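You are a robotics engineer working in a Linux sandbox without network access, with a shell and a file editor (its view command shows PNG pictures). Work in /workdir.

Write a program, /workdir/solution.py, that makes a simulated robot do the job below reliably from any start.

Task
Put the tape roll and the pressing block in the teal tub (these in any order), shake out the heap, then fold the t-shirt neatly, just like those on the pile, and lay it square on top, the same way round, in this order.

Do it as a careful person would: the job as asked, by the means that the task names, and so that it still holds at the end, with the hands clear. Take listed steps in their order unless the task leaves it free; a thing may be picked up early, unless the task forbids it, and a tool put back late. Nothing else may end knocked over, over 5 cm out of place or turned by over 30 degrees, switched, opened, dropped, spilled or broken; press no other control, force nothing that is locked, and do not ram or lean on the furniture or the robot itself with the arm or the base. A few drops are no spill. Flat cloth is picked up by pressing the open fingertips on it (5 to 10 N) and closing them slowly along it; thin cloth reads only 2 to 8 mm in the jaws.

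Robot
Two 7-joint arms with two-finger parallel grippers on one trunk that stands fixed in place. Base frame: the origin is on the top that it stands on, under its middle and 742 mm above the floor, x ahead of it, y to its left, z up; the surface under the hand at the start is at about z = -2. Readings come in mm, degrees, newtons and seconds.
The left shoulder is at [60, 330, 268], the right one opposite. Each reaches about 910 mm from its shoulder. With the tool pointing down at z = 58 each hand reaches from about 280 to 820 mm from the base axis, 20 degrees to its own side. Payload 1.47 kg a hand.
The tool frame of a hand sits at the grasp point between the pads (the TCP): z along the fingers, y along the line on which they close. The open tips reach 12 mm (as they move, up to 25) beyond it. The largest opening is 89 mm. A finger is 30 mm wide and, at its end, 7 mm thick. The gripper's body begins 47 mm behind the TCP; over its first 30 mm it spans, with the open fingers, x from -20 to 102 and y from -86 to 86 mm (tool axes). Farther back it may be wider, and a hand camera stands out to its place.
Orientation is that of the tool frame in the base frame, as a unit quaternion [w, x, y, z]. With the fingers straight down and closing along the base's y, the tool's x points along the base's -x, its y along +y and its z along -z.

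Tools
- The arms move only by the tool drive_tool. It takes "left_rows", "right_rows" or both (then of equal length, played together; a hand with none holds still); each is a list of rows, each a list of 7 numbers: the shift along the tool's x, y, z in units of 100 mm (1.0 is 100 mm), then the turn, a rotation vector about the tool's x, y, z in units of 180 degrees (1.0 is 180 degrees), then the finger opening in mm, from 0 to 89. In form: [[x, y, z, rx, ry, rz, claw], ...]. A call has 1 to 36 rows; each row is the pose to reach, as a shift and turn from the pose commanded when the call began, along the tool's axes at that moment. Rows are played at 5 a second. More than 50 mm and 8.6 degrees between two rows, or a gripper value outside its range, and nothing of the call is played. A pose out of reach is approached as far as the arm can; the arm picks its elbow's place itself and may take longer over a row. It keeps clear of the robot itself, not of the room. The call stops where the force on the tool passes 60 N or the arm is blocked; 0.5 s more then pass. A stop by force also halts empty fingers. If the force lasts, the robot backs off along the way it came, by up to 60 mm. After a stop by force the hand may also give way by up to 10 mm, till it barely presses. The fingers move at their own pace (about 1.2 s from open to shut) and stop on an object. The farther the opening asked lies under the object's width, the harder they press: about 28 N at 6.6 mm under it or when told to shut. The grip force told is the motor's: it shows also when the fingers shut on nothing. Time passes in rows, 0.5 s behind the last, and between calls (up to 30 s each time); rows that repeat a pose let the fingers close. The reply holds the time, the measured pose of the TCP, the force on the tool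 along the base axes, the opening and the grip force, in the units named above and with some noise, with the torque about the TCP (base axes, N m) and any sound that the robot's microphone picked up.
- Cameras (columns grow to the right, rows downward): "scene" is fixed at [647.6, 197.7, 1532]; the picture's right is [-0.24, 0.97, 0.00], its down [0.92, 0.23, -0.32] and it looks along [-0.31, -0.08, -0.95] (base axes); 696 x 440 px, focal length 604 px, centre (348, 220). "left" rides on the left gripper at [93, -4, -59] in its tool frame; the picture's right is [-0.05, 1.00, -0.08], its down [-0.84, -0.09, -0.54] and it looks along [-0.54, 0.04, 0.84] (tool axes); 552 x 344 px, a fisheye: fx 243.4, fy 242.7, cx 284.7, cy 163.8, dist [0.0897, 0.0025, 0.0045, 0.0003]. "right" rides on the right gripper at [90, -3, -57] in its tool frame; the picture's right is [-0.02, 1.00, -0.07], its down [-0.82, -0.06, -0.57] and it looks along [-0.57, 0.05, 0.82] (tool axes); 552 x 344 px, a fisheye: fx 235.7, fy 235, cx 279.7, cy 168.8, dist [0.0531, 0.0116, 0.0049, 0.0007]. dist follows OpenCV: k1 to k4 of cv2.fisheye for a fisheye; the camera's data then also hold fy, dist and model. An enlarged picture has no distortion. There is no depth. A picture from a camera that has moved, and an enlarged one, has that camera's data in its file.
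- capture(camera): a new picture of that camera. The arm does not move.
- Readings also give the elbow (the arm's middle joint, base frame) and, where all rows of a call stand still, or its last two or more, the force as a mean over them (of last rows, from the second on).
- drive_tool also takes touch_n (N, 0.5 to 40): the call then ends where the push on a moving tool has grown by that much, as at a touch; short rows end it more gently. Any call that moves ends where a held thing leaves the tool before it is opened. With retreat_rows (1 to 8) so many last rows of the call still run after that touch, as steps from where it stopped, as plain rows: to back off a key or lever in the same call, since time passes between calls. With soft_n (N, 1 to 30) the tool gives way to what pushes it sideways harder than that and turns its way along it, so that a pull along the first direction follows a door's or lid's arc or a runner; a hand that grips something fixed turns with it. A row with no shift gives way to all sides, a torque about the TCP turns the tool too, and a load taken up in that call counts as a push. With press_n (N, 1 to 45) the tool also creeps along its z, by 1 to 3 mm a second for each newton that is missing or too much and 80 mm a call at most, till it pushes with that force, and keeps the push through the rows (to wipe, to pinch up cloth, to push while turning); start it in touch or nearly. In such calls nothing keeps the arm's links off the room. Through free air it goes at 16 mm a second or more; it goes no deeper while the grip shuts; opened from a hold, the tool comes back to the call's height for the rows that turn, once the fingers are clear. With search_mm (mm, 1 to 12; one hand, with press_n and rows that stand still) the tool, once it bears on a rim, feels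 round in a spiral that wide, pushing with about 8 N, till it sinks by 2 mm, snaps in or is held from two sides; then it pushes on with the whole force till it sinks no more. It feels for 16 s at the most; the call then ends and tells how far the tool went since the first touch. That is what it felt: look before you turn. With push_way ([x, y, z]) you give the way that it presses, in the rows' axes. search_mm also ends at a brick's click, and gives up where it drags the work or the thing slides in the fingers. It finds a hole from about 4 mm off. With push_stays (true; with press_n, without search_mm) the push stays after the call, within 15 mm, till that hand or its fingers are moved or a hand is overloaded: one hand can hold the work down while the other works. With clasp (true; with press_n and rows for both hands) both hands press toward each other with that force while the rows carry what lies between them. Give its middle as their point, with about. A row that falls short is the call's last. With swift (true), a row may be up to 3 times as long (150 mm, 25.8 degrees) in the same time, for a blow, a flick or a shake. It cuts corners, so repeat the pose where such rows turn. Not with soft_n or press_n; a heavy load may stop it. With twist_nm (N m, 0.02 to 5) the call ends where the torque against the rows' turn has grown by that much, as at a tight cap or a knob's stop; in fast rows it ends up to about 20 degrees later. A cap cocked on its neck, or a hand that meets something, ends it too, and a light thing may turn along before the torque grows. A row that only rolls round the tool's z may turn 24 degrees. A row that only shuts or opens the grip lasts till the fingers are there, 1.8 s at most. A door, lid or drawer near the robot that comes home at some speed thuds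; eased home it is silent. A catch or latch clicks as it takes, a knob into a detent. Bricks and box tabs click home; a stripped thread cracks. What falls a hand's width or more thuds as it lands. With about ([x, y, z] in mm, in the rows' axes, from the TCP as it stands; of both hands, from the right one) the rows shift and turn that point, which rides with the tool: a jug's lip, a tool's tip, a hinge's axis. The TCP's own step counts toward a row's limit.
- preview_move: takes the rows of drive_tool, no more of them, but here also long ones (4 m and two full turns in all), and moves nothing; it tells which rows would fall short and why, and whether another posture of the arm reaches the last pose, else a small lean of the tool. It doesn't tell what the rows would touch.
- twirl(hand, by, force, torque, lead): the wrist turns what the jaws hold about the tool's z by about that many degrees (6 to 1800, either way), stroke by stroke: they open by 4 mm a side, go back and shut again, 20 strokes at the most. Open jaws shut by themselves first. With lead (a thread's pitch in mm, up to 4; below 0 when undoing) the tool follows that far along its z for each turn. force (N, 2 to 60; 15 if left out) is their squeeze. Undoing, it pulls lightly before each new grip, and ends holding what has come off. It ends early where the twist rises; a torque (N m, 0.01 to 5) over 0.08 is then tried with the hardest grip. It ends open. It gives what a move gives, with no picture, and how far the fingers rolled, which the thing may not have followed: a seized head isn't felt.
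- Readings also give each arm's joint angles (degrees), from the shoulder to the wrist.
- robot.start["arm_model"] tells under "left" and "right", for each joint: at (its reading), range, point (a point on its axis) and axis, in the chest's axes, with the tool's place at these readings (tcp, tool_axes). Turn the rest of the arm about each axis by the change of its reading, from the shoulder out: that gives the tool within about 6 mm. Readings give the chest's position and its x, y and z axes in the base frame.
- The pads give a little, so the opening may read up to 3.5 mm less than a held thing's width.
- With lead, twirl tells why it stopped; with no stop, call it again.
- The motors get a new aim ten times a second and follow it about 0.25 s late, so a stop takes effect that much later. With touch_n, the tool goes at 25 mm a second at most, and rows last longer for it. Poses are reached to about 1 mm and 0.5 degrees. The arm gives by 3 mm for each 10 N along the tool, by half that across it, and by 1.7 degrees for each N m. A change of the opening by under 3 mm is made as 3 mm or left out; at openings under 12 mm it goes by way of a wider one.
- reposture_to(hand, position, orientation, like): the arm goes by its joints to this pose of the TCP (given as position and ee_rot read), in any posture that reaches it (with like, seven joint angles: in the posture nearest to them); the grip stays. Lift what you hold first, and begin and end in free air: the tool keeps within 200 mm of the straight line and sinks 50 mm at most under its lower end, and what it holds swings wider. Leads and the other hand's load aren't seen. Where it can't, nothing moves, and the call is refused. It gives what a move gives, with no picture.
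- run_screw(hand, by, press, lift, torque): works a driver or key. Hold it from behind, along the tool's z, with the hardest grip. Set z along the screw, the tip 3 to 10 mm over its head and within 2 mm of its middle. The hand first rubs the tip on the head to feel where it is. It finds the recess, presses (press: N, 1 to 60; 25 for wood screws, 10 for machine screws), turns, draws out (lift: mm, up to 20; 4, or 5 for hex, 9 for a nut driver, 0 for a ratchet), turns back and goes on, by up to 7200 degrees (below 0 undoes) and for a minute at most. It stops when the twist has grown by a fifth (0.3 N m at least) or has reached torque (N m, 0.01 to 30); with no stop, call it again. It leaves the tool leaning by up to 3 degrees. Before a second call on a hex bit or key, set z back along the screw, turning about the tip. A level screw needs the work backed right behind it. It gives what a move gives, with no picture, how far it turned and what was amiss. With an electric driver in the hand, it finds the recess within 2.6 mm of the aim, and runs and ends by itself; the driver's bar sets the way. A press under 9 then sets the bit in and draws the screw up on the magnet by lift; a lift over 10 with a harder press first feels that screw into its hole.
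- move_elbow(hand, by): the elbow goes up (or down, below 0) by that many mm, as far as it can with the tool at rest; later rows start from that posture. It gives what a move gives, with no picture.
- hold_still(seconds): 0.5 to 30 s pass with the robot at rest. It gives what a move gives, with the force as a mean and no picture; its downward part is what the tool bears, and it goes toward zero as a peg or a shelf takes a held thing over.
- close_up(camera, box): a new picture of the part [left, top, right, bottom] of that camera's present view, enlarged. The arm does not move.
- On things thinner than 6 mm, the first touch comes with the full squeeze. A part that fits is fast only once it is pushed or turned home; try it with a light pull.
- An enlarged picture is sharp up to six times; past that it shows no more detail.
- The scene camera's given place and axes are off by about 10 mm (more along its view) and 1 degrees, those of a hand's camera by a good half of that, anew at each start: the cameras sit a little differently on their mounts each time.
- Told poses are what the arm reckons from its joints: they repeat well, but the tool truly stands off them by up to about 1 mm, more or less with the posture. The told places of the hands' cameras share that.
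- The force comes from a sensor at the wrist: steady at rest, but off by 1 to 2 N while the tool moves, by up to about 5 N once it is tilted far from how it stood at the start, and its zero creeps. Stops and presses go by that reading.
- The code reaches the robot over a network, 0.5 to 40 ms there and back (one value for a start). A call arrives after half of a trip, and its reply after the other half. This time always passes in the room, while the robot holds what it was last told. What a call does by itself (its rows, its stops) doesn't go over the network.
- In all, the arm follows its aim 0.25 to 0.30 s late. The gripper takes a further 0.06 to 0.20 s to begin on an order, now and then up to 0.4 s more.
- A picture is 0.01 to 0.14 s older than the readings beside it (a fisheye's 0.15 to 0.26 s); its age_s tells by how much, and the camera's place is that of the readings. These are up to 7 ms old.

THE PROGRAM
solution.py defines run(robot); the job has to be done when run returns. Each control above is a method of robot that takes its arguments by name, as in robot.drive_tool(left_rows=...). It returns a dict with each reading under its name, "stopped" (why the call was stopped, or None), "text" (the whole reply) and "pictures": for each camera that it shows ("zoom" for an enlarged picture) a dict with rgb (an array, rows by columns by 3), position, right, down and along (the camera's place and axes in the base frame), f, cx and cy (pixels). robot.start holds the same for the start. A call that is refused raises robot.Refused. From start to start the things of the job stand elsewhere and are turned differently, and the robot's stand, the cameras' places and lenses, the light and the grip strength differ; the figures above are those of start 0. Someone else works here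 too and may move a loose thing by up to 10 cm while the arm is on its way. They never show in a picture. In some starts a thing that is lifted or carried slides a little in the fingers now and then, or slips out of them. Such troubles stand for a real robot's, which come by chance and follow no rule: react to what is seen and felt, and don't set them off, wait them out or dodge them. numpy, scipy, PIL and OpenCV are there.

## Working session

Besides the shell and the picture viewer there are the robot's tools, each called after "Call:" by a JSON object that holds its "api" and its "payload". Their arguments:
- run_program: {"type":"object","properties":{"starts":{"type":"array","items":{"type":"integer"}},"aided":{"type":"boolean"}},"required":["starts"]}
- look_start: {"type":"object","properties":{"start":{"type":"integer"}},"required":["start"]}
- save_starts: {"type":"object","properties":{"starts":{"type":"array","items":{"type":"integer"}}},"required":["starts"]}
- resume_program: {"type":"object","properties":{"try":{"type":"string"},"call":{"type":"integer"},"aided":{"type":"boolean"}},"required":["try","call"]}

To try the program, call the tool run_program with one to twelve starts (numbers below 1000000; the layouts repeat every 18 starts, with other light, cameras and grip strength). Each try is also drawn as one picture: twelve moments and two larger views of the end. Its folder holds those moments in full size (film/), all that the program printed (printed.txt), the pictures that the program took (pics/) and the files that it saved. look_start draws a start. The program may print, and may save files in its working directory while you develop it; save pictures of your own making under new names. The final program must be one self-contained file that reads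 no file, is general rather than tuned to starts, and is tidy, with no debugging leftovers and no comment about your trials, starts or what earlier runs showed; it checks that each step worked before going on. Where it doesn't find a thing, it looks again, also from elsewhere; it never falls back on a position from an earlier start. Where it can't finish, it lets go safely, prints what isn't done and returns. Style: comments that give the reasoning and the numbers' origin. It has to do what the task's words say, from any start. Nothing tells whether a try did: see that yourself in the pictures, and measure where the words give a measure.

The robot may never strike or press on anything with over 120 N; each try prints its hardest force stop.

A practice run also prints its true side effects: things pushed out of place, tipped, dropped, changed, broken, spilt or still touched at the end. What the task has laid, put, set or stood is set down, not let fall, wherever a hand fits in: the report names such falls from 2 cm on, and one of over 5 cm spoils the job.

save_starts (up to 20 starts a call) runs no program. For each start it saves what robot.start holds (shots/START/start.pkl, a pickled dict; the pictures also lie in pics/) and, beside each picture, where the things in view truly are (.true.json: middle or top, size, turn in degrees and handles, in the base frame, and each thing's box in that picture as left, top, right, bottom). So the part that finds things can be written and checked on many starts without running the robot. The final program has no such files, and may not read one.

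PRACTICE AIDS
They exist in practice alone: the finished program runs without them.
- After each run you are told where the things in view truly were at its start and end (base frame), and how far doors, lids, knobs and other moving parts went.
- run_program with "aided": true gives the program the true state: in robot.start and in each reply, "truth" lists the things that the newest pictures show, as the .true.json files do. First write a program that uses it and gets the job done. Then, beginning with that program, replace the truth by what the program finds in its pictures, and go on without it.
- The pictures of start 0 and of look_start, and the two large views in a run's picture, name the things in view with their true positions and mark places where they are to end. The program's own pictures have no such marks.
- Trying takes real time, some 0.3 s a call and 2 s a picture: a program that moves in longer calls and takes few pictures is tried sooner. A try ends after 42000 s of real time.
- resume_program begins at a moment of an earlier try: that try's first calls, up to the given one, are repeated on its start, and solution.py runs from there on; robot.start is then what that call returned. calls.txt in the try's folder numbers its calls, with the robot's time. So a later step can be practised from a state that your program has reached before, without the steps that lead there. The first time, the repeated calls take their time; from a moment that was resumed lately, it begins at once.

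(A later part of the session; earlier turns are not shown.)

```bash
cd /workdir/dev; cat p3*.py p4*.py
```

```text
# ---------------------------------------------------------------- the rigid things and the pile
#
# Sizes are the things' usual ones in mm; the fits find what they are this time.

BLOCK_SIZE, BLOCK_HEIGHT = (116.0, 44.0), 36.0
TAPE_WIDTH, TAPE_HEIGHT = 50.0, 20.0
TUB_HEIGHT, TUB_WALL, TUB_FLOOR = 41.0, 6.0, 4.0     # the wall counts the rim's lip
PILE_HEIGHT = 46.0                                   # a board and two folded shirts
BOARD_RIM = np.array([30.0, 23.0])                   # the most that the board stands out under them
# Thresholds on a view's red, at about half of each thing's contrast to the table.
CLOTH_RED, BLOCK_RED, TUB_RED = 0.4, 0.19, -0.82


class Box(Frame):
    """A thing with a rectangular footprint; its length lies along the first axis."""

    def __init__(self, origin, angle, size, height):
        super().__init__(origin, angle)
        self.size, self.height = np.array(size, float), height

    def corners(self, margin=0.0):
        return self.to_base([[1, 1], [-1, 1], [-1, -1], [1, -1]] * (self.size / 2 + margin))

    def solid(self, foot, margin=0.0, pieces=1):
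        """Points round its bottom and its top, so many pieces to a side."""
        corners = self.corners(margin)
        ring = np.linspace(corners, np.roll(corners, 1, 0), pieces, endpoint=False).reshape(-1, 2)
        return np.vstack([at_height(ring, z) for z in (foot, foot + self.height)])

    def distance(self, points):
        """How far points lie outside the footprint (below 0: inside)."""
        return (np.abs(self.to_own(points)) - self.size / 2).max(-1)


def box_round(points, height):
    origin, size, angle = cv2.minAreaRect(np.asarray(points, np.float32))
    if size[0] < size[1]:
        size, angle = size[::-1], angle + 90
    return Box(origin, wrap(angle, 180), size, height)


def disc(radius):
    return cv2.getStructuringElement(cv2.MORPH_ELLIPSE, (2 * int(radius) + 1,) * 2)


def opened(mask, radius):
    return cv2.morphologyEx(mask.astype(np.uint8), cv2.MORPH_OPEN, disc(radius)) > 0


def closed(mask, radius):
    mask = cv2.morphologyEx(mask.astype(np.uint8), cv2.MORPH_CLOSE, disc(radius))
    return ndimage.binary_fill_holes(mask)


def blobs(mask, least=1):
    """The connected parts of a mask, the largest first."""
    labels, _ = ndimage.label(mask)
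    areas = np.bincount(labels.ravel())[1:]
    return [labels == k + 1 for k in np.argsort(-areas) if areas[k] >= least]


def border(mask, plane):
    """The points of a plane's grid that outline a mask, in order."""
    lines, _ = cv2.findContours(mask.astype(np.uint8), cv2.RETR_EXTERNAL, cv2.CHAIN_APPROX_NONE)
    if not lines:
        return np.zeros((0, 2))
    columns, rows = np.vstack(lines)[:, 0].T
    return plane[rows, columns]


def redness(views, plane, z):
    """What all views that see a point agree on: the weakest of their contrasts."""
    each = np.array([view.sample(view.red, at_height(plane, z)) for view in views])
    weakest = np.nan_to_num(np.abs(each), nan=9).argmin(0)
    return np.nan_to_num(np.take_along_axis(each, weakest[None], 0)[0])


def fit_box(view, guess, foot, level):
    """Refine a box so that its silhouette runs where the view's redness passes level."""
    half, top = guess.size / 2 + 40, foot + guess.height
    plane = grid(guess, (-half[0], half[0]), (-half[1], half[1]), 0.7)
    red = view.sample(view.red, at_height(plane, top))
    mask = closed(opened(red / level > 1, 2), 2)
    seen = ndimage.binary_erosion(np.isfinite(red), iterations=4)
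    points = plane[mask & ~ndimage.binary_erosion(mask) & seen]
    points = points[np.abs(guess.distance(points)) < 22]
    if len(points) < guess.size.sum():
        return None

    def misses(values):
        rays = Box(values[:2], values[2], values[3:], guess.height).solid(foot) - view.position
        shadow = view.position[:2] + rays[:, :2] * (top - view.position[2]) / rays[:, 2:]
        normals = towards(values[2] + np.arange(0, 360, 10)).T
        return (points @ normals.T - (shadow @ normals.T).max(0)).max(1)

    values = np.r_[guess.origin, guess.angle, guess.size]
    for tolerance in (4.0, 1.0):
        values = least_squares(misses, values, loss="cauchy", f_scale=tolerance).x
    # Half of the circumference has to be there, and about the size that was expected.
    if (np.abs(misses(values)) < 2).sum() * 0.7 < values[3:].sum() \
            or np.abs(values[3:] - guess.size).max() > 25:
        return None
    return Box(values[:2], values[2], values[3:], guess.height)


def find_tub(views, plane, foot):
    """The large teal patch."""
    teal = closed(opened(redness(views, plane, foot + TUB_HEIGHT) < TUB_RED, 1), 6)
    for part in blobs(teal, 2000):
        tub = box_round(plane[part], TUB_HEIGHT)
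        if 160 < tub.size[0] < 250 and 110 < tub.size[1] < 190:
            return tub
    return None


def find_block(views, plane, foot, where=True):
    """A reddish bar of the block's size with none of that colour beside it (2 mm grid)."""
    red = redness(views, plane, foot + BLOCK_HEIGHT)
    wooden = np.interp(red, [0, 1.7 * BLOCK_RED, 0.76, 0.95], [0, 1, 1, 0])     # paler than the shirts
    offsets = plane[:81, :81] - plane[40, 40]
    best = (0.45, None)
    for angle in range(-90, 90, 6):
        along, across = np.moveaxis(Frame([0, 0], angle).to_own(offsets), -1, 0)
        parts = [(abs(along) < 52) & (abs(across) < 17), (abs(abs(along) - 73) < 6) & (abs(across) < 17),
                 (abs(along) < 52) & (abs(across - 33) < 5), (abs(along) < 52) & (abs(across + 33) < 5)]
        inside, ends, left, right = (
            cv2.filter2D(wooden, -1, part / part.sum()) for part in parts)
        score = inside - 0.3 * ends - 0.3 * (left + right) - 0.3 * np.maximum(left, right)
        score *= where
        if score.max() > best[0]:
            centre = plane[np.unravel_index(score.argmax(), score.shape)]
            best = (score.max(), Box(centre, angle, BLOCK_SIZE, BLOCK_HEIGHT))
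    note('block score', round(float(best[0]),2))  #dev
    return best[1]


def find_tape(views, plane, foot, where=True):
    """The middle of a ring with a dark hole.

    The glossy face may mirror a lamp and lose its colour, so the hole counts most.
    """
    top, spokes = foot + TAPE_HEIGHT, towards(np.arange(0, 360, 30)).T
    view = views[-1]
    bright = view.log[..., 0]
    light = cv2.GaussianBlur(view.sample(bright, at_height(plane, top)), (0, 0), 0.7)
    red = np.clip(redness(views, plane, top), -0.05, 0.45)

    def round_about(image, radius):
        return np.array([ndimage.shift(image, s * radius / 2, order=0, cval=np.nan) for s in spokes])

    hole = np.sort(round_about(light, 18) - round_about(light, 8), axis=0)[1]
    ring = round_about(red, 18).mean(0) - np.median(round_about(red, 38), axis=0)
    score = np.nan_to_num(np.interp(hole, [0, 0.4, 1.2], [0, 0.4, 0.75]) + ring) * (hole > 0.05) * where
    score *= (np.median(round_about(red, 18), axis=0) > 0) | (hole > 0.6)
    note('tape score', round(float(score.max()),2))  #dev
    if score.max() < 0.5:
        return None
    centre = plane[np.unravel_index(score.argmax(), score.shape)]
    spokes, radii = towards(np.arange(0, 360, 10)).T, np.arange(5, 19, 0.25)
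    for _ in range(3):
        profile = np.exp(view.sample(bright, at_height(centre + spokes[:, None] * radii[:, None], top)))
        rim = radii[np.nan_to_num(ndimage.gaussian_filter1d(profile, 2, order=1)).argmax(1)]
        circle = np.c_[spokes, np.ones(len(spokes))]
        centre = centre + least_squares(lambda v: circle @ v - rim, [0, 0, 12], loss="soft_l1").x[:2]
    return centre


def find_pile(views, plane, foot):
    """The patch of cloth that is a rectangle with a print on it."""
    cloth = opened(redness(views, plane, foot + PILE_HEIGHT) > CLOTH_RED, 1)
    best = (0.84, None)
    for part in blobs(opened(closed(cloth, 2), 12), 6000):
        pile = box_round(plane[part], PILE_HEIGHT)
        filled = part.sum() * 4 / pile.size.prod() + min((part & ~cloth).sum() / part.sum(), 0.05)
        if filled > best[0] and pile.size[0] < 270:
            best = (filled, pile)
    return best[1]


def measure_pile(views, guess, foot):
    """The pile's shirts, seen from above, with the first axis from their collars to their folds."""
    plane = grid(guess, (-150, 150), (-135, 135), 1.0)
    red = redness(views, plane, foot + PILE_HEIGHT - 10) > CLOTH_RED     # a shirt is widest at half its height
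    parts = blobs(opened(closed(red, 2), 2), 20000)
    if not parts:
        return None
    pile = box_round(plane[parts[0]], PILE_HEIGHT)
    if np.abs(pile.size - guess.size).max() > 30:
        return None
    # The neckline and the sloping shoulders leave the collar's end of the rectangle emptier.
    along = pile.to_own(plane[parts[0]])[:, 0]
    end = pile.size[0] / 2 - 20
    if (along > end).sum() < (along < -end).sum():
        pile = Box(pile.origin, wrap(pile.angle + 180), pile.size, PILE_HEIGHT)
    return pile


# ---------------------------------------------------------------- the work place

TABLE_DEPTH = 780.0             # from the front edge to the wall behind the robot
FARTHEST_EDGE = 620.0           # with the robot's back at that wall: the safe guess to begin with
ZOOM_BOX = [130, 0, 430, 240]   # the part of a hand's picture that the fingers leave free


class Bench:
    """The table and what stands on it, as far as the cameras and a touch have told."""

    def __init__(self, robot):
        self.robot = robot
        self.mover = Mover(robot)
        self.set_table(Frame([FARTHEST_EDGE, 0], 0))
        self.mounts = {h: np.zeros(6) for h in HANDS}
        self.wood, self.contrast, self.level = {}, {}, 0.0
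        self.tub = self.pile = self.board = None

    def set_table(self, table):
        self.table = table
        self.plane = grid(table, (-570, 30), (-560, 520), 2)
        self.mover.back_wall = Frame(table.to_base([-TABLE_DEPTH, 0]), table.angle)

    def lookouts(self):
        """Poses from which both hands see the table; the first looks straight down on it."""
        edge = self.table.origin[0]
        return [{h: to([edge - back, SIDE[h] * y], z, SIDE[h] * yaw, [ahead, SIDE[h] * out], OPEN)
                 for h in HANDS}
                for back, y, z, yaw, ahead, out in ((180, 150, 430, 0, -20, 0),
                                                    (190, 230, 330, 90, 0, -12),
                                                    (160, 170, 300, 180, 10, 0),
                                                    (190, 200, 300, 265, 0, 0))]

    def look(self, hand, enlarged=False):
        if enlarged:
            picture = self.robot.close_up(camera=hand, box=ZOOM_BOX)["pictures"]["zoom"]
        else:
            picture = self.robot.capture(camera=hand)["pictures"][hand]
        wood = at_height(grid(self.table, (-600, -10), (-450, 450), 8), self.level)
        view = View(picture).correct(self.mounts[hand])
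        view.balance(wood, self.wood.get((hand, enlarged)), self.contrast.get(hand))
        self.contrast.setdefault(hand, view.contrast)
        self.wood.setdefault((hand, enlarged), view.wood)
        return view

    def overview(self):
        """Sharp views of the table's middle, from above."""
        self.mover.travel(self.lookouts()[0])
        return [self.look(h, enlarged=True) for h in HANDS]

    def search(self, finder, what, enlarged=False):
        """What finder makes of the table, from the first lookout that shows it."""
        for lookout in self.lookouts():
            self.mover.travel(lookout)
            found = finder([self.look(h, enlarged) for h in HANDS], self.plane, self.level)
            if found is not None:
                return found
        raise Trouble(f"the {what} is not to be seen")

    def over(self, hand, xy, height, yaw=None, grip=None, tilt=0.0):
        """The goal with the fingertips this high over the table."""
        return self.mover.tips_to(hand, xy, self.level + height, yaw, grip, tilt)

    def get_ready(self):
        """Take a safe posture, calibrate the cameras and feel for the table."""
        first = self.lookouts()[0]
        self.mover.go({"right": first["right"]})
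        for hand in HANDS[::-1]:
            self.mover.take_posture(hand, first[hand])
        self.mover.travel(first)
        wide = {h: self.look(h) for h in HANDS}
        shots = []
        for lookout in self.lookouts():
            self.mover.travel(lookout)
            shots += [(h, self.look(h, enlarged=True)) for h in HANDS]
        self.mounts = mount_errors(shots, self.table)
        self.set_table(find_front_edge([view.correct(self.mounts[h]) for h, view in shots]))
        wide = [wide[h].correct(self.mounts[h]) for h in HANDS]
        self.feel_table(wide)
        self.tub = find_tub(wide, self.plane, self.level) or self.search(find_tub, "tub")
        self.pile = find_pile(wide, self.plane, self.level) or self.search(find_pile, "pile")

    def feel_table(self, views):
        """Touch the middle of the largest bare patch that a hand reaches upright."""
        own = self.table.to_own(self.plane)
        taken = opened(np.abs(redness(views, self.plane, 15)) > BLOCK_RED, 2)
        room = ndimage.distance_transform_edt(~taken)
        room[(own[..., 0] > -45) | (self.plane[..., 0] < 280) | (np.abs(self.plane[..., 1]) > 200)] = 0
        spot = self.plane[np.unravel_index(room.argmax(), room.shape)]
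        hand = "left" if spot[1] > -50 else "right"
        # The camera goes to the side that is away from the heap in the table's middle.
        yaw = SIDE[hand] * 170 + np.clip(wrap(heading(self.table.to_base([-230, -50]) - spot)
                                              - SIDE[hand] * 170), -100, 100)
        self.mover.travel({hand: self.over(hand, spot, 140, yaw, 0), **self.aside(OTHER[hand])})
        self.mover.go({hand: self.over(hand, spot, 25)})
        if not self.mover.go({hand: self.over(hand, spot, -20), "step": 1.5}, touch_n=3):
            raise Trouble("the table is not where it should be")
        self.level = self.mover.place(hand)[2] - TIP
        note('level', self.level, self.mover.force(hand), self.robot.things['tape roll']['foot_top_z'][0] if self.robot.things else 0)  #dev

    def cloth(self, views, height=4):
        """Where on the plane's grid the loose shirt is: red that isn't pile or in the tub."""
        points, each = at_height(self.plane, self.level + height), []
        for view in views:
            tub, pile = (view.silhouette(box.solid(self.level, 8, 6)) for box in (self.tub, self.pile))
            each.append(view.sample(np.where(tub | pile, np.nan, view.red), points))
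        on_table = self.table.to_own(self.plane)[..., 0] < 12
        return opened((np.fmin.reduce(each) > CLOTH_RED) & on_table, 1)

    def look_at_pile(self):
        """Two sharp views from above it; the hand leans so that its camera looks straight down."""
        views = []
        for yaw, ahead in ((260, -40), (260, 70)):
            side = towards(yaw + 180)
            above = self.pile.origin - 55 * side + [ahead, 0]
            self.mover.travel({"left": self.over("left", above, 330, yaw, OPEN, 20 * side), **self.aside("right")})
            views.append(self.look("left", enlarged=True))
        return views

    def see_pile(self):
        """Measure the pile; from then on, no hand may come near it or the tub."""
        for _ in range(3):
            pile = measure_pile(self.look_at_pile(), self.pile, self.level)
            if pile:
                note('pile', pile.origin, pile.angle, pile.size)  #dev
                self.pile, self.board = pile, Box(pile.origin, pile.angle, pile.size + 2 * BOARD_RIM, 0)
                self.mover.obstacles = {name: (box, self.level + box.height)
                                        for name, box in (("tub", self.tub), ("pile", pile))}
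                return pile
            self.pile = self.search(find_pile, "pile")
        raise Trouble("the pile can't be made out")

    def aside(self, hand):
        """The goal that takes an idle hand out of the other's way."""
        place = [self.table.origin[0] - 170, SIDE[hand] * 340]
        return {hand: self.over(hand, place, 230, SIDE[hand] * 250, self.mover.state[hand][6])}
```

```bash
cd /workdir/dev; cat p5*.py; cat p9*.py; cat devlog.py; cat t_first.py
```

```text
# ---------------------------------------------------------------- into the tub

CARRY = TUB_HEIGHT + 8      # a carried thing just clears the rim, so a slip is no long fall


class Stower:
    """Puts the block along one side of the tub, and the tape in the lane beside it."""

    hand = "right"

    def __init__(self, bench):
        self.bench, self.mover = bench, bench.mover
        self.tried = []         # the places at which the hand has looked for a thing
        self.lifted = None      # the hand's state when it had just lifted what it holds

    def move(self, xy, height, yaw=None, grip=None, **leg):
        return {self.hand: self.bench.over(self.hand, xy, height, yaw, grip), **leg}

    def height(self):
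        return self.mover.tips(self.hand)[2] - self.bench.level

    def look_from_above(self, xy, height, yaw, grip=None):
        self.mover.travel({**self.move(xy, height, yaw, grip), **self.bench.aside(OTHER[self.hand])})
        return self.bench.look(self.hand)

    def see_tub(self, yaw):
        """Look down on the tub, follow it if it has been moved, and measure it."""
        bench = self.bench
        for _ in range(3):
            view = self.look_from_above(bench.tub.origin, 200, yaw)
            rough = find_tub([view], bench.plane, bench.level)
            fitted = fit_box(view, rough or bench.tub, bench.level, TUB_RED)
            if fitted:
                bench.tub = fitted
                note('tub', fitted.origin, fitted.angle, fitted.size)  #dev
                return view
            bench.tub = bench.search(find_tub, "tub")
        raise Trouble("the tub can't be made out")

    def contents(self):
        """The block and the tape, or None for each that isn't in the tub."""
        view, tub = self.see_tub(-180), self.bench.tub
        plane = grid(tub, (-170, 170), (-140, 140), 2)
        floor, inside, rest = self.bench.level + TUB_FLOOR, tub.distance(plane) < -12, view.red > 0
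        block = find_block([view], plane, floor, inside)
        if block:
            block = fit_box(view, block, floor, BLOCK_RED) or block
            note('block in', tub.to_own(block.origin), wrap(block.angle - tub.angle, 180), tub.distance(block.corners()).max())  #dev
            rest &= ~view.silhouette(block.solid(floor, 4, 4))
            if tub.distance(block.corners()).max() > 0:     # it leans on the rim
                block = None
        # What else is reddish within the rim is the tape, whichever way up it is.
        tape = blobs(opened(view.sample(rest, at_height(plane, floor + 30)) > 0.5, 1) & inside, 110)
        note('rest', [int(t.sum()) for t in blobs(opened(view.sample(rest, at_height(plane, floor + 30)) > 0.5, 1) & inside)][:2])  #dev
        return block, plane[tape[0]].mean(0) if tape else None

    def find(self, finder, what, enlarged=False):
        """A thing off the pile.  A likeness counts less on the heap, and where it has misled before."""
        def weighed(views, plane, foot):
            heap = opened(closed(redness(views, plane, foot + 20) > CLOTH_RED, 2), 18)
            doubts = sum((np.linalg.norm(plane - xy, axis=-1) < 20 for xy in self.tried[-3:]), 2 * heap)
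            return finder(views, plane, foot, 0.85 ** doubts * (self.bench.pile.distance(plane) > 20))

        return self.bench.search(weighed, what, enlarged)

    def find_again(self, finder, xy, yaw):
        """Look from close by, as someone may have moved the thing while the arm was on its way.

        Returns the view, the thing, and how high it rests: after a slip, that may be on the rim.
        """
        bench, height = self.bench, 110 + 40 * (len(self.tried) % 3)
        self.tried.append(xy)
        view, off = self.look_from_above(xy, height, yaw, OPEN), np.linalg.norm(bench.plane - xy, axis=-1)
        for rest, where in ((0, off < 20), (TUB_HEIGHT, (off < 45) & (abs(bench.tub.distance(bench.plane)) < 20))):
            found = finder([view], bench.plane, bench.level + rest, where)
            if found is not None:
                return view, found, rest
        raise Trouble("the thing is no longer where it was")

    def grasp(self, xy, yaw, rest, height, widths):
        """Close on a thing with the fingertips this high over its foot, and lift it."""
        mover = self.mover
        mover.go(self.move(xy, rest + height + 55, yaw, widths[1] + 8), PAUSE)
        if mover.go(self.move(xy, rest + height), touch_n=6):
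            # The thing may lie on the heap.  The jaws grow longer as they shut, so the hand backs off.
            mover.go(self.move(xy, self.height() + 9))
        for leg in ({self.hand: to(grip=0)}, self.move(xy, max(height + CARRY, self.height() + 10), step=25)):
            mover.go(leg)
            if not widths[0] < mover.width(self.hand) < widths[1]:
                raise Trouble("the grasp missed")
        self.lifted, self.tried = mover.state[self.hand].copy(), []

    def draw_clear(self, block, yaw):
        """Press on the block and draw it away from the tub's wall, to make room for a finger."""
        mover, tub = self.mover, self.bench.tub
        shift = tub.origin - block.origin
        if tub.distance(block.origin) > -TUB_WALL / 2:
            shift = -40 * unit(shift)
        spot = block.origin - 6 * unit(shift)       # pressed behind its middle, it doesn't tip over
        mover.go(self.move(spot, BLOCK_HEIGHT + 50, yaw, 0, rows=6))
        if not mover.go(self.move(spot, BLOCK_HEIGHT - 10, step=3), touch_n=3):
            raise Trouble("the block is no longer where it was")
        mover.go(self.move(spot + shift, self.height(), step=3), press_n=5)
        mover.go(self.move(mover.tips(self.hand), CLEAR + 20))

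    def set_down(self, entry, place, yaw, height):
        """Lower the held thing into the tub at entry, shift it to place and let go."""
        mover, floor = self.mover, height + TUB_FLOOR
        mover.go(self.move(entry, height + CARRY, yaw, step=30), PAUSE)
        self.check_tub()
        if mover.go(self.move(entry, floor + 7), touch_n=5) and self.height() > floor + 16:
            raise Trouble("something is in the way in the tub")
        if np.linalg.norm(place - entry) > 2:
            mover.go(self.move(place, self.height()), touch_n=4)
        mover.go(self.move(mover.tips(self.hand), floor - 6, step=2), touch_n=3)
        note('down', self.height() - height, mover.force(self.hand))  #dev
        self.lifted = None
        mover.go({self.hand: to(grip=mover.width(self.hand) + 8)})
        mover.go(self.move(mover.tips(self.hand), CLEAR, step=15))

    def stow_block(self, tape):
        bench = self.bench
        block = self.find(find_block, "block")
        yaw = wrap(block.angle, 180) - 180
        view, block, rest = self.find_again(find_block, block.origin, yaw)
        block = fit_box(view, block, bench.level + rest, BLOCK_RED) or block
        note('block', block.origin, block.angle, block.size)  #dev
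        tub, yaw = bench.tub, yaw + wrap(block.angle - yaw, 180)
        fingers = block.to_base(list(product((-15, 0, 15), (-40, -30, -20, 20, 30, 40))))
        if not rest and np.abs(tub.distance(fingers) + TUB_WALL / 2).min() < TUB_WALL:
            note('draw clear')  #dev
            self.draw_clear(block, yaw)
            return
        self.grasp(block.origin, yaw, rest, 17, (29, 52))
        # 14 mm stay between block and wall, for the finger and its opening.
        shift = tub.size[1] / 2 - TUB_WALL / 2 - self.mover.width(self.hand) / 2 - 14
        side = -1 if tape is None else -np.sign(tub.to_own(tape)[1])
        place = tub.to_base([0, side * shift])
        self.set_down(tub.origin if tape is None else place, place, wrap(tub.angle, 180) - 180, 17)

    def stow_tape(self, block):
        bench = self.bench
        tape = self.find(find_tape, "tape", enlarged=True)
        # The jaws close along the tub's nearest wall, which may leave no room for a finger.
        beside = np.argmax(np.abs(bench.tub.to_own(tape)) - bench.tub.size / 2)
        yaw = wrap(bench.tub.angle, 180) - 180 + 90 * beside
        _, tape, rest = self.find_again(find_tape, tape, yaw)
        note('tape', tape)  #dev
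        self.grasp(tape, yaw, rest, 2, (38, 62))
        place = bench.tub.to_base([0, np.mean(self.lane(block))])
        note('lane', self.lane(block))  #dev
        self.set_down(place, place, wrap(bench.tub.angle, 180) - 90, 2)

    def lane(self, block):
        """The two sides of the free lane beside the block, across the tub."""
        tub = self.bench.tub
        side = -np.sign(tub.to_own(block.origin)[1])
        return side * np.array([(side * tub.to_own(block.corners())[:, 1]).max(), (tub.size[1] - TUB_WALL) / 2])

    def check_tub(self):
        """Make sure, from just over it, that the tub is still where it was measured."""
        bench, view = self.bench, self.bench.look(self.hand)
        rim = at_height(bench.plane, bench.level + TUB_HEIGHT)
        teal = opened(view.sample(view.red, rim) < TUB_RED, 2)
        expected = view.sample(view.silhouette(bench.tub.solid(bench.level, 8, 8)), rim) > 0
        note('check tub', (teal & ~expected).sum(), (teal & expected).sum())  #dev
        if (teal & ~expected).sum() > 250 or (teal & expected).sum() < 250:
            raise Trouble("the tub has been moved")

    def put_back(self):
        """Set whatever is still in the jaws down where it came from, and open them."""
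        mover, hand = self.mover, self.hand
        if mover.state[hand][6] == 0:
            mover.go({"rows": 4})       # jaws that have lost their thing are still shutting
            if self.lifted is not None and mover.width(hand) > 12:
                mover.go({hand: to(z=self.lifted[2])}, {hand: self.lifted, "step": 30})
                mover.go(self.move(mover.tips(hand), 0), touch_n=4)
            mover.go({hand: to(grip=mover.width(hand) + 15)})
        self.lifted = None

    def stow_both(self):
        for _ in range(12):
            try:
                block, tape = self.contents()
                if block is None or tape is None and np.ptp(self.lane(block)) < TAPE_WIDTH + 8:
                    self.stow_block(tape)
                elif tape is None:
                    self.stow_tape(block)
                else:
                    return
            except MISHAPS as trouble:
                print("Trying again at the tub:", trouble)
                self.put_back()
        raise Trouble("the tape and the block are not both in the tub")


# ---------------------------------------------------------------- the job

ROUNDS = 4


def do_shirt(bench):
    """Shake out, fold and stack, and begin again as long as the result isn't neat."""
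    bench.see_pile()
    handler = Handler(bench)
    opener, folder = Opener(bench, handler), Folder(bench, handler)
    for left in reversed(range(ROUNDS)):
        frame = opener.open_out()
        # With no time for another round, a packet with flaws is better stacked than undone.
        last = not left or bench.mover.reading["time"] > PATIENCE - 550
        try:
            packet, flaws = folder.see_packet(folder.fold_across(folder.fold_sides(frame)))
            if last or not flaws:
                folder.stack(packet)
                flaws = folder.stack_flaws()
        except MISHAPS as trouble:
            flaws = str(trouble)
            opener.put_down()
        if not flaws:
            return
        note('TROUBLE', flaws)  #dev
        if last:
            raise Trouble(flaws)
        print("Folding the shirt again:", flaws)
        folder.take_back()
        opener.put_down()


def run(robot):
    bench = Bench(robot)
    undone = ["tape roll and block into the tub", "shirt shaken out, folded neatly and stacked"]
    try:
        bench.get_ready()
        Stower(bench).stow_both()
        undone.pop(0)
        do_shirt(bench)
        print("Done.")
    except MISHAPS as trouble:
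        print(f"Not done: {'; '.join(undone)} ({trouble})")
    try:
        bench.mover.travel(bench.lookouts()[0])
    except Trouble as trouble:
        print("The hands could not be drawn back:", trouble)
# ---- development only: records calls and notes
import time as _time, pickle as _pickle, sys as _sys
class Rec:
    def __init__(s, robot):
        s._r=robot; s.start=robot.start; s.Refused=robot.Refused; s.t0=_time.time(); s.calls=[]; s.truth=robot.start.get('truth'); s.f=open('log.txt','w'); s.n=0; s.now=robot.start['time']; s.pics=[]
        s.things={t['name']:t for t in reversed(s.truth or [])}
        global REC; REC=s
    def __getattr__(s, name):
        def call(**kw):
            f=_sys._getframe(1); st=[]
            while f and len(st)<3:
                if f.f_code.co_name not in ('go','<dictcomp>','<listcomp>','<genexpr>'): st.append(f.f_code.co_name)
                f=f.f_back
            if _time.time()-s.t0>LIMIT: raise RuntimeError('dev time cap')
            r=getattr(s._r,name)(**kw); s.n+=1
            if r.get('truth'): s.truth=r['truth']; s.things.update({t['name']:t for t in reversed(s.truth)})
            for c,p in r.get('pictures',{}).items():
                s.pics.append(dict(n=s.n,cam=kw.get('camera'),where=st,things=dict(s.things),pic={**p,'rgb':cv2.imencode('.png',np.ascontiguousarray(p['rgb']))[1]}))
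            s.calls.append((name,st,kw,{k:v for k,v in r.items() if k!='pictures'}))
            if 'left_position' in r:
                s.now=r['time']; i=lambda v:','.join(str(int(round(x))) for x in v)
                ex=[l for l in r['text'].split('\n') if not l.startswith(('time','left','right','chest','stopped'))]
                t=s.things.get('orange t-shirt')
                s.f.write(f"  #{s.n} {r['time']:.1f}|{_time.time()-s.t0:.0f} {'<'.join(st[:2])} "+' '.join(f"{h[0]}[{i(r[h+'_position'])}]F{i(r[h+'_contact_force'])} w{r[h+'_gripper_width']}" for h in HANDS)+f" {(r.get('stopped') or '')[:110]} {ex or ''}"+(f" T {' '.join(i(c) for c in t.get('own_corners',[]))} n{i(t.get('neck',[]))} o{t.get('lies_open')} h{t['top_z']:.0f}" if t else '')+"\n"); s.f.flush()
            return r
        return call
    def done(s):
        _pickle.dump(dict(calls=s.calls,pics=s.pics,start=s.start),open('log.pkl','wb')); s.f.close()
REC=None
def note(*a):
    t=' '.join(str(np.round(x,1).tolist()) if isinstance(x,(np.ndarray,float,np.floating)) else str(x) for x in a)
    if REC: REC.f.write(f"* #{REC.n} {t}\n"); REC.f.flush()
    else: print(t)
def snap(name,im):
    if REC: cv2.imwrite(f"dbg_{REC.n:03d}_{name}.png",np.ascontiguousarray(im[...,::-1]) if im.ndim==3 else im)
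_run=run
def run(robot):
    r=Rec(robot)
    try: _run(r)
    except Exception:
        import traceback; note('CRASH',traceback.format_exc()); print(traceback.format_exc()[-90:])
    finally: r.done()
import off
from off import *
S=pickle.load(open('/tmp/first.pkl','rb')); N=[]; off.note=lambda *a:N.append(a)
for s,d in S.items():
    b=tub_bench(d['run']); D=dict(pics=[dict(n=i,cam=HANDS[i%2],things={},pic={**p,'rgb':cv2.imdecode(p['rgb'],1)}) for i,p in enumerate(d['pics'])]); T=d['T']
    V,_=views_at(b,D,1); Z,_=views_at(b,D,3); P=b.plane
    pile=find_pile(V,P,b.level); tub=find_tub(V,P,b.level); w=pile.distance(P)>20; o=[]
    for fn,vs,name in ((find_block,V,'pressing block'),(find_tape,Z,'tape roll')):
        near=np.linalg.norm(P-T[name]['centre'][:2],axis=-1)
        fn(vs,P,b.level,near<12); o.append(N[-1][1]); fn(vs,P,b.level,w&(near>65)); o.append(N[-1][1])
    print(s,f([100*v.contrast for v in V])[1:-1],f(np.array(o)*100),'' if tub else 'NOTUB',end='| ')
```

```bash
cd /workdir/dev; cat p6*.py
```

```text
# ---------------------------------------------------------------- handling cloth
#
# A spot is a point on the cloth's edge and the way that leads outward from there.
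# A waypoint maps each holding hand to (xy, height over the table, turn since the pinch).

PINCH_N = 7.0       # the middle of the advised 5 to 10 N
TAUT_N = 1.5        # pulls the shirt straight, but not out of a weak grip


class Pleat(NamedTuple):
    """How to pinch an edge."""

    bite: float         # so much cloth goes into the jaws
    thickness: int      # how high the cloth may stand there
    least: float = 1.0  # the opening that shows that all its layers are caught
    base: float = 0.0   # the height of what it lies on

    def held(self, spot):
        return spot[0] - self.bite * spot[1]

    def sinking(self):
        """The still leg in which a hand comes to press: it sinks by a good 3 mm a row."""
        return {"rows": 2 + self.thickness // 3}


EDGE = Pleat(26, 4)     # a pleat that small springs flat again
TAIL = Pleat(32, 6)
HEAP = Pleat(42, 21)
STROKE = Pleat(10, 18)  # for fingers that only press


class Handler:
    """Pinches, lifts, stretches, shakes and releases cloth."""

    def __init__(self, bench):
        self.bench, self.mover = bench, bench.mover
        self.yaw = {}       # of each hand that holds cloth, as it was at the pinch
        self.splay = 0      # hands that hold close together lean apart by so many degrees

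    def legs(self, waypoints, **more):
        legs = [dict(more) for _ in waypoints]
        for leg, waypoint in zip(legs, waypoints):
            for hand, (xy, height, turn) in waypoint.items():
                tilt = self.splay * unit(waypoint.get(OTHER[hand], [xy])[0] - xy)
                goal = leg[hand] = self.bench.over(hand, xy, height, self.yaw[hand] + turn, tilt=tilt)
                # At the end of the wrist's range, the cloth takes a slight twist.
                goal[3] += np.clip(self.mover.nearest_yaw(hand, goal, goal[3]) - goal[3], -25, 25)
        return legs

    def carry(self, *waypoints, step=ROW_MM):
        self.mover.go(*self.legs(waypoints, step=step))
        self.check_grip()

    def check_grip(self):
        if min(self.mover.width(h) for h in self.yaw) < 1:
            raise Trouble("there is no cloth in the jaws")

    def grips(self, hand, held, outward):
        """The ways to close the jaws on a point, as (cost, yaw); across the cloth's edge is best."""
        lean, found = self.bench.over(hand, held, 0)[4:6], []
        for off in range(-540, 541, 10):
            yaw = heading(outward) + 90 + off
            # Both tips have to meet the table, however the hand leans.
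            if self.mover.nearest_yaw(hand, held, yaw) == yaw and abs(lean @ towards(yaw + 90)) < 3:
                found.append((abs(wrap(off, 180)) ** 2 / 10 + 0.05 * abs(yaw - SIDE[hand] * 250), yaw))
        return sorted(found)[:18]

    def plan(self, choices, pleat, route, splays):
        """Choose spots and grips from which the route can be driven.

        Returns their cost, where the hands start, their legs to over the cloth, the
        spots and the yaws; or None.
        """
        bench, mover, objections = self.bench, self.mover, []
        holding, options = dict(self.yaw), []
        for extra, spots in choices:
            # An outer finger that stands on the pile's board would drag it along.
            extra += 150 * sum(bench.board.distance(Frame(edge, heading(outward)).to_base([[13, 15], [13, -15]])).min() < 4
                               for edge, outward in spots.values())
            for grips in product(*(self.grips(h, pleat.held(spots[h]), spots[h][1]) for h in spots)):
                costs, yaws = zip(*grips)
                options += [(extra + sum(costs) + splay, spots, dict(zip(spots, yaws)), splay) for splay in splays]
        empty = [] if holding else HANDS        # while one hand holds, the other is near already
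        options.sort(key=lambda option: option[0])
        for cost, spots, yaws, self.splay in options:
            if cost > options[0][0] + 250 or len(objections) > 120:
                break
            self.yaw = {**holding, **yaws}
            held = {h: pleat.held(spots[h]) for h in spots}
            above, down = (self.astride(spots, pleat, height) for height in (CLEAR, 5))
            idle = {h: bench.aside(h)[h] for h in empty if h not in spots}
            if mover.glance([{**idle, **down}]):
                continue
            shut = {h: bench.over(h, held[h], pleat.base + pleat.thickness + 5, grip=0) for h in spots}
            after = [{**idle, **down}, shut, *self.legs(route(held))]
            if mover.glance(after):
                continue
            objections.append(mover.objection(after, {**idle, **above}, margin=2.0))
            if len(objections) < 12: note('option', round(cost), [round(y) for y in yaws.values()], self.splay, objections[-1])  #dev
            start = {h: mover.home(h, self.yaw.get(h, SIDE[h] * 250)) for h in empty}
            for way in [] if objections[-1] else ways(above):
                if not mover.objection([idle, *way, down], start, margin=2.0):
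                    note('plan', round(cost), {h: round(y) for h, y in yaws.items()}, self.splay or '')  #dev
                    self.yaw = holding
                    return cost, start, [idle, *way], spots, yaws
        self.yaw = holding
        note('NOWAY', *{o.split(' at ')[0]: o for o in objections[::-1] if o}.values())  #dev
        return None

    def astride(self, spots, pleat, height):
        """The leg to over these spots, with the inner fingers where the jaws are to meet."""
        opening, height = pleat.bite + 10, pleat.base + pleat.thickness + height
        return {h: self.bench.over(h, pleat.held(spot) + opening / 2 * along_jaws(self.yaw[h], spot[1]),
                                   height, self.yaw[h], opening) for h, spot in spots.items()}

    def approach(self, choices, pleat, route, splays=(0,)):
        """Take the postures for the best of these (cost, {hand: spot}); returns it and the legs to there."""
        plan = self.plan(choices, pleat, route, splays)
        if plan is None:
            raise Trouble("the arms have no room to take the cloth there")
        _, start, legs, spots, yaws = plan
        self.yaw.update(yaws)
        if start:
            self.mover.go_home(start)
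        for hand, state in start.items():
            self.mover.take_posture(hand, state)
        return spots, legs

    def slide(self, frame, goal, pairs):
        """Press on one of these pairs of places in a frame, and push the cloth until that frame is at goal.

        Cloth holds better on cloth than on the table, so all layers move as one.
        """
        mover, shift, turn = self.mover, goal.origin - frame.origin, wrap(goal.angle - frame.angle)
        steps = [Frame(frame.origin + share * shift, frame.angle + share * turn) for share in (1 / 3, 2 / 3, 1)]

        def route(held):
            return [{h: (step.to_base(frame.to_own(xy)), STROKE.thickness + 5, step.angle - frame.angle)
                     for h, xy in held.items()} for step in steps]

        choices = [(10 * rank, {h: (frame.to_base(place), frame.axes[0]) for h, place in zip(HANDS, pair)})
                   for rank, pair in enumerate(pairs)]
        spots, legs = self.approach(choices, STROKE, route)
        mover.go(*legs, self.astride(spots, STROKE, 5))
        mover.go(STROKE.sinking(), *self.legs(route({h: mover.tips(h) for h in HANDS}), step=10), press_n=PINCH_N)
        self.yaw = {}
        mover.go({**{h: self.bench.over(h, mover.tips(h), CLEAR) for h in HANDS}, "step": 25})

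    def pinch(self, choices, pleat, route=lambda held: [], splays=(0,)):
        """Pinch at the best of these choices; returns the route's waypoints from there.

        The inner finger stays put, so that it doesn't drag the whole shirt along.
        A hand that gets too little tries again farther in.
        """
        mover, held = self.mover, {}
        spots, legs = self.approach(choices, pleat, route, splays)
        for _ in range(3):
            mover.go(*legs, self.astride(spots, pleat, 5))
            legs, shut = [{**{h: mover.state[h].copy() for h in spots}, "rows": 4, "ease": True}], {}
            for hand, spot in spots.items():
                state, held[hand] = mover.state[hand], pleat.held(spot)
                half = tool_rotation(state).apply([0, state[6] / 2, 0])
                tcp = state[:3] - half * np.sign(half[:2] @ along_jaws(state[3], spot[1]))
                shut[hand] = to(tcp[:2], tcp[2], grip=0)
            mover.drive([pleat.sinking(), {**shut, "rows": 5, "ease": True}], press_n=PINCH_N)
            note('pinch', {h: mover.width(h) for h in spots})  #dev
            spots = {h: spot for h, spot in spots.items() if mover.width(h) < pleat.least}
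            if not spots:
                return route(held)
            legs[0] = {key: value for key, value in legs[0].items() if key in spots or key not in HANDS}
            pleat = pleat._replace(bite=pleat.bite + 8, least=max(pleat.least - 0.7, 1))
        raise Trouble("the pinch missed the cloth")

    def release(self, outward, sweep=0.0, rise=3.0):
        """Open toward the cloth's free edge; a sweep that way unrolls the pleat.

        A finger that rises as it sweeps lets a roll turn, where a level one would push it along.
        """
        mover, hands, self.yaw = self.mover, list(self.yaw), {}
        for share, leaning in product((1.0, 0.6, 0.3, 0.0), (False, True)):      # less of it where there is no room
            legs = [{"rows": 3}, {"step": 12}, {"step": 12}, {"step": 25}]
            for hand in hands:
                state, tips = mover.state[hand], mover.tips(hand)
                for leg, (stroke, up) in zip(legs, ((0, 0), (0.3, 0.8 * rise), (1, rise), (1, 50))):
                    there = tips + np.r_[share * (12 * along_jaws(state[3], outward) + stroke * sweep * outward), up]
                    tilt = state[4:6] - mover.lean_at(hand, tips if leaning else there)
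                    goal = leg[hand] = mover.tips_to(hand, there, there[2], None, mover.width(hand) + 24, tilt)
                    goal[3] = mover.nearest_yaw(hand, goal, state[3])
            if not mover.objection(legs):
                break
            note('plan X', share*10, leaning, mover.objection(legs).replace(' [','(').replace('array',''))  #dev
        if share < 1: note('plan share', int(share * 10))  #dev
        mover.go(*legs)

    def span(self):
        return float(np.linalg.norm(self.mover.tips("left") - self.mover.tips("right")))

    def stretch(self):
        """Pull the hands apart until the cloth between them is taut; returns their distance."""
        mover = self.mover
        apart = unit(mover.tips("left") - mover.tips("right")) * (530 - self.span()) / 2
        ends = {h: mover.tips(h) + SIDE[h] * apart for h in HANDS}
        leg = {**{h: mover.tips_to(h, end, end[2]) for h, end in ends.items()}, "step": 5}
        slack = mover.force("right") - mover.force("left")
        for _ in range(4):      # so light a touch may be the sensor's error; a real pull lasts
            touched = mover.go(leg, touch_n=TAUT_N)
            note('stretch', self.span(), (mover.force("right") - mover.force("left") - slack) @ unit(apart))  #dev
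            if not touched or (mover.force("right") - mover.force("left") - slack) @ unit(apart) > TAUT_N:
                break
        self.check_grip()
        return self.span()

    def shake(self):
        """Jerk the holding hands down and up, with some slack between them."""
        top = {h: self.mover.state[h].copy() for h in self.yaw}
        middle = np.mean([state[:2] for state in top.values()], axis=0)
        for state in top.values():
            state[:2] += 8 * unit(middle - state[:2])
        low = {h: to(state[:2] + 25 * unit(middle - state[:2]), state[2] - 100) for h, state in top.items()}
        self.mover.go(low, top, low, top, PAUSE, swift=True)


def along_jaws(yaw, outward):
    """The line on which the jaws close, pointing outward."""
    return towards(heading(outward) + wrap(yaw + 90 - heading(outward), 180))


def abreast(frame, ahead, height, span, turn=0.0):
    """The waypoint with the hands side by side, across a frame's first axis."""
    return {h: (frame.to_base([ahead, SIDE[h] * span / 2]), height, turn) for h in HANDS}


# ---------------------------------------------------------------- seeing the shirt
#
# The shirt's own frame has its origin in the middle of the hem and points to the collar.

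# Hem corner, armpit, the sleeve's two corners, shoulder and collar, measured on the flat shirt.
HALF_SHIRT = np.array([[0, 156], [253, 156], [250, 195], [325, 243], [390, 135], [415, 68], [430, 53]], float)
HEM, LENGTH = 2 * HALF_SHIRT[0, 1], HALF_SHIRT[-1, 0]
DIAGONAL = 470.0        # only a hem corner and the opposite sleeve are held farther apart than this
COLLAR_RADIUS = 54.0    # of the front collar's arch, about the middle of the neck


def shirt_outline():
    half = np.vstack([np.linspace(a, b, 7) for a, b in zip(HALF_SHIRT, HALF_SHIRT[1:])])
    return np.vstack([half, half[::-1] * [1, -1]])


def find_collar(views, packet, z):
    """The middle of the neck in a packet's frame, and how plainly the front collar shows round it.

    The grain is the way that the picture's edges run, as a complex number of
    twice their angle.  Rib and seams of a collar that lies flat follow an arch at
    its top and on both flanks (0.5 and more); doubled back, they run straight (0.2).
    """
    plane, grain = grid(packet, (-130, 0), (-110, 110), 1.0), 0
    for view in views:
        grey = view.sample(view.log[..., 0], at_height(plane, z))
        along, across = (ndimage.gaussian_filter(grey, 1.2, order) for order in ((1, 0), (0, 1)))
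        edges = np.nan_to_num(along + 1j * across) ** 2
        grain = grain + ndimage.gaussian_filter(edges, 2.5) / (ndimage.gaussian_filter(abs(edges), 2.5) + 0.008 ** 2)
    offsets, parts = np.add.outer(np.arange(-70, 71), 1j * np.arange(-70, 71)), []
    for middle in (-52, 0, 52):
        sector = (abs(abs(offsets) - COLLAR_RADIUS) < 12) & (abs(np.angle(offsets, deg=True) - middle) < 16)
        arch = sector * np.exp(2j * np.angle(offsets)) / sector.sum() / len(views)
        parts.append(cv2.filter2D(grain.real, -1, arch.real) + cv2.filter2D(grain.imag, -1, arch.imag))
    score, places = np.min(parts, 0)[:60, 70:-70], plane[:60, 70:-70]
    return packet.to_own(places[np.unravel_index(score.argmax(), score.shape)]), score.max()


class Cloth:
    """The loose shirt as seen from above: the points that it covers, and its outline."""

    def __init__(self, bench, views, height=4):
        parts = blobs(bench.cloth(views, height), 400)
        if not parts:
            raise Trouble("the shirt is not to be seen")
        whole = closed(parts[0], 2)
        self.points, self.outline = bench.plane[whole], border(whole, bench.plane)
        # The white print leaves holes of some 3000 square mm in the red.
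        self.shows_print = (whole & ~parts[0]).sum() * 4 > 1000
        note('cloth', len(self.points) * 4, (whole & ~parts[0]).sum() * 4)  #dev

    @classmethod
    def seen(cls, bench, views):
        """The shirt, or None if less shows than half of the smallest heap."""
        return cls(bench, views) if blobs(bench.cloth(views), 2500) else None

    def corner(self, scores):
        """The spot at the point with the best score."""
        tip = self.points[np.argmax(scores)]
        return tip, unit(tip - self.points[np.linalg.norm(self.points - tip, axis=1) < 40].mean(0))

    def hem(self):
        """A straight edge of the hem's length between two square corners: its frame and length."""
        line, best = self.outline[::2], (-np.inf, None)
        twice, gaps = np.vstack([line, line]), np.linalg.norm(line[:, None] - line, axis=2)
        back, ahead = np.roll(line, 14, 0) - line, np.roll(line, -14, 0) - line      # about 60 mm
        sharp = np.linalg.norm(back + ahead, axis=1) / np.linalg.norm(back - ahead, axis=1)
        corners = (sharp > 0.5) & (sharp == ndimage.maximum_filter1d(sharp, 15, mode="wrap"))
        for a, b in np.argwhere((np.abs(gaps - HEM) < 0.13 * HEM) & corners & corners[:, None]):
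            edge = twice[a:b + len(line) * (b < a) + 1]
            frame = Frame((line[a] + line[b]) / 2, heading(line[b] - line[a]) + 90)
            if frame.to_own(self.points.mean(0))[0] < 0:
                frame = Frame(frame.origin, frame.angle + 180)
            bend = np.abs(frame.to_own(edge)[:, 0]).max()
            square = min(unit(back[a]) @ frame.axes[0], unit(ahead[b]) @ frame.axes[0])
            score = 100 * square - bend - abs(gaps[a, b] - HEM) / 2
            if bend < 22 and square > 0.75 and score > best[0]:
                best = (score, (frame, gaps[a, b]))
        return best[1]

    def extent(self, frame, axis, sign, places):
        """How far the cloth reaches along one of a frame's axes, at these places on the other."""
        own = frame.to_own(self.points)
        return np.array([sign * np.max(sign * own[np.abs(own[:, 1 - axis] - place) < 4, axis], initial=-999)
                         for place in places])

    def side(self, frame, sign, first, last):
        """The line of one long side: its place at the hem, its slope and how ragged it is."""
        places = np.linspace(first, last, 15)
        reach = self.extent(frame, 1, sign, places)
        slope, start = np.polyfit(places, reach, 1)
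        return np.array([start, slope, np.abs(start + slope * places - reach).max()])

    def squared(self, frame, middle):
        """The frame moved onto a middle line (as side gives it) and to the hem; and the length."""
        frame = Frame(frame.to_base([0, middle[0]]), frame.angle + np.degrees(np.arctan(middle[1])))
        across = np.arange(-70, 71, 7)
        hem = np.median(self.extent(frame, 0, -1, across))
        return Frame(frame.to_base([hem, 0]), frame.angle), self.extent(frame, 0, 1, across).max() - hem

    def spread(self):
        """The shirt's frame if its body lies flat and whole, else None."""
        hem = self.hem()
        if hem is None:
            return None
        left, right = (self.side(hem[0], sign, 50, 200) for sign in (1, -1))
        frame, length = self.squared(hem[0], (left + right) / 2)
        widths = (left - right)[0] + (left - right)[1] * np.array([50, 200])
        shoulders = length - self.extent(frame, 0, 1, [-125, -85, 85, 125])
        note('spread', frame.origin, frame.angle, length, widths, left[2], right[2], shoulders)  #dev
        if np.abs(widths - HEM).max() < 28 and max(left[2], right[2]) < 14 \
                and abs(length - LENGTH) < 45 and shoulders.max() < 70:
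            return frame
        return None
```

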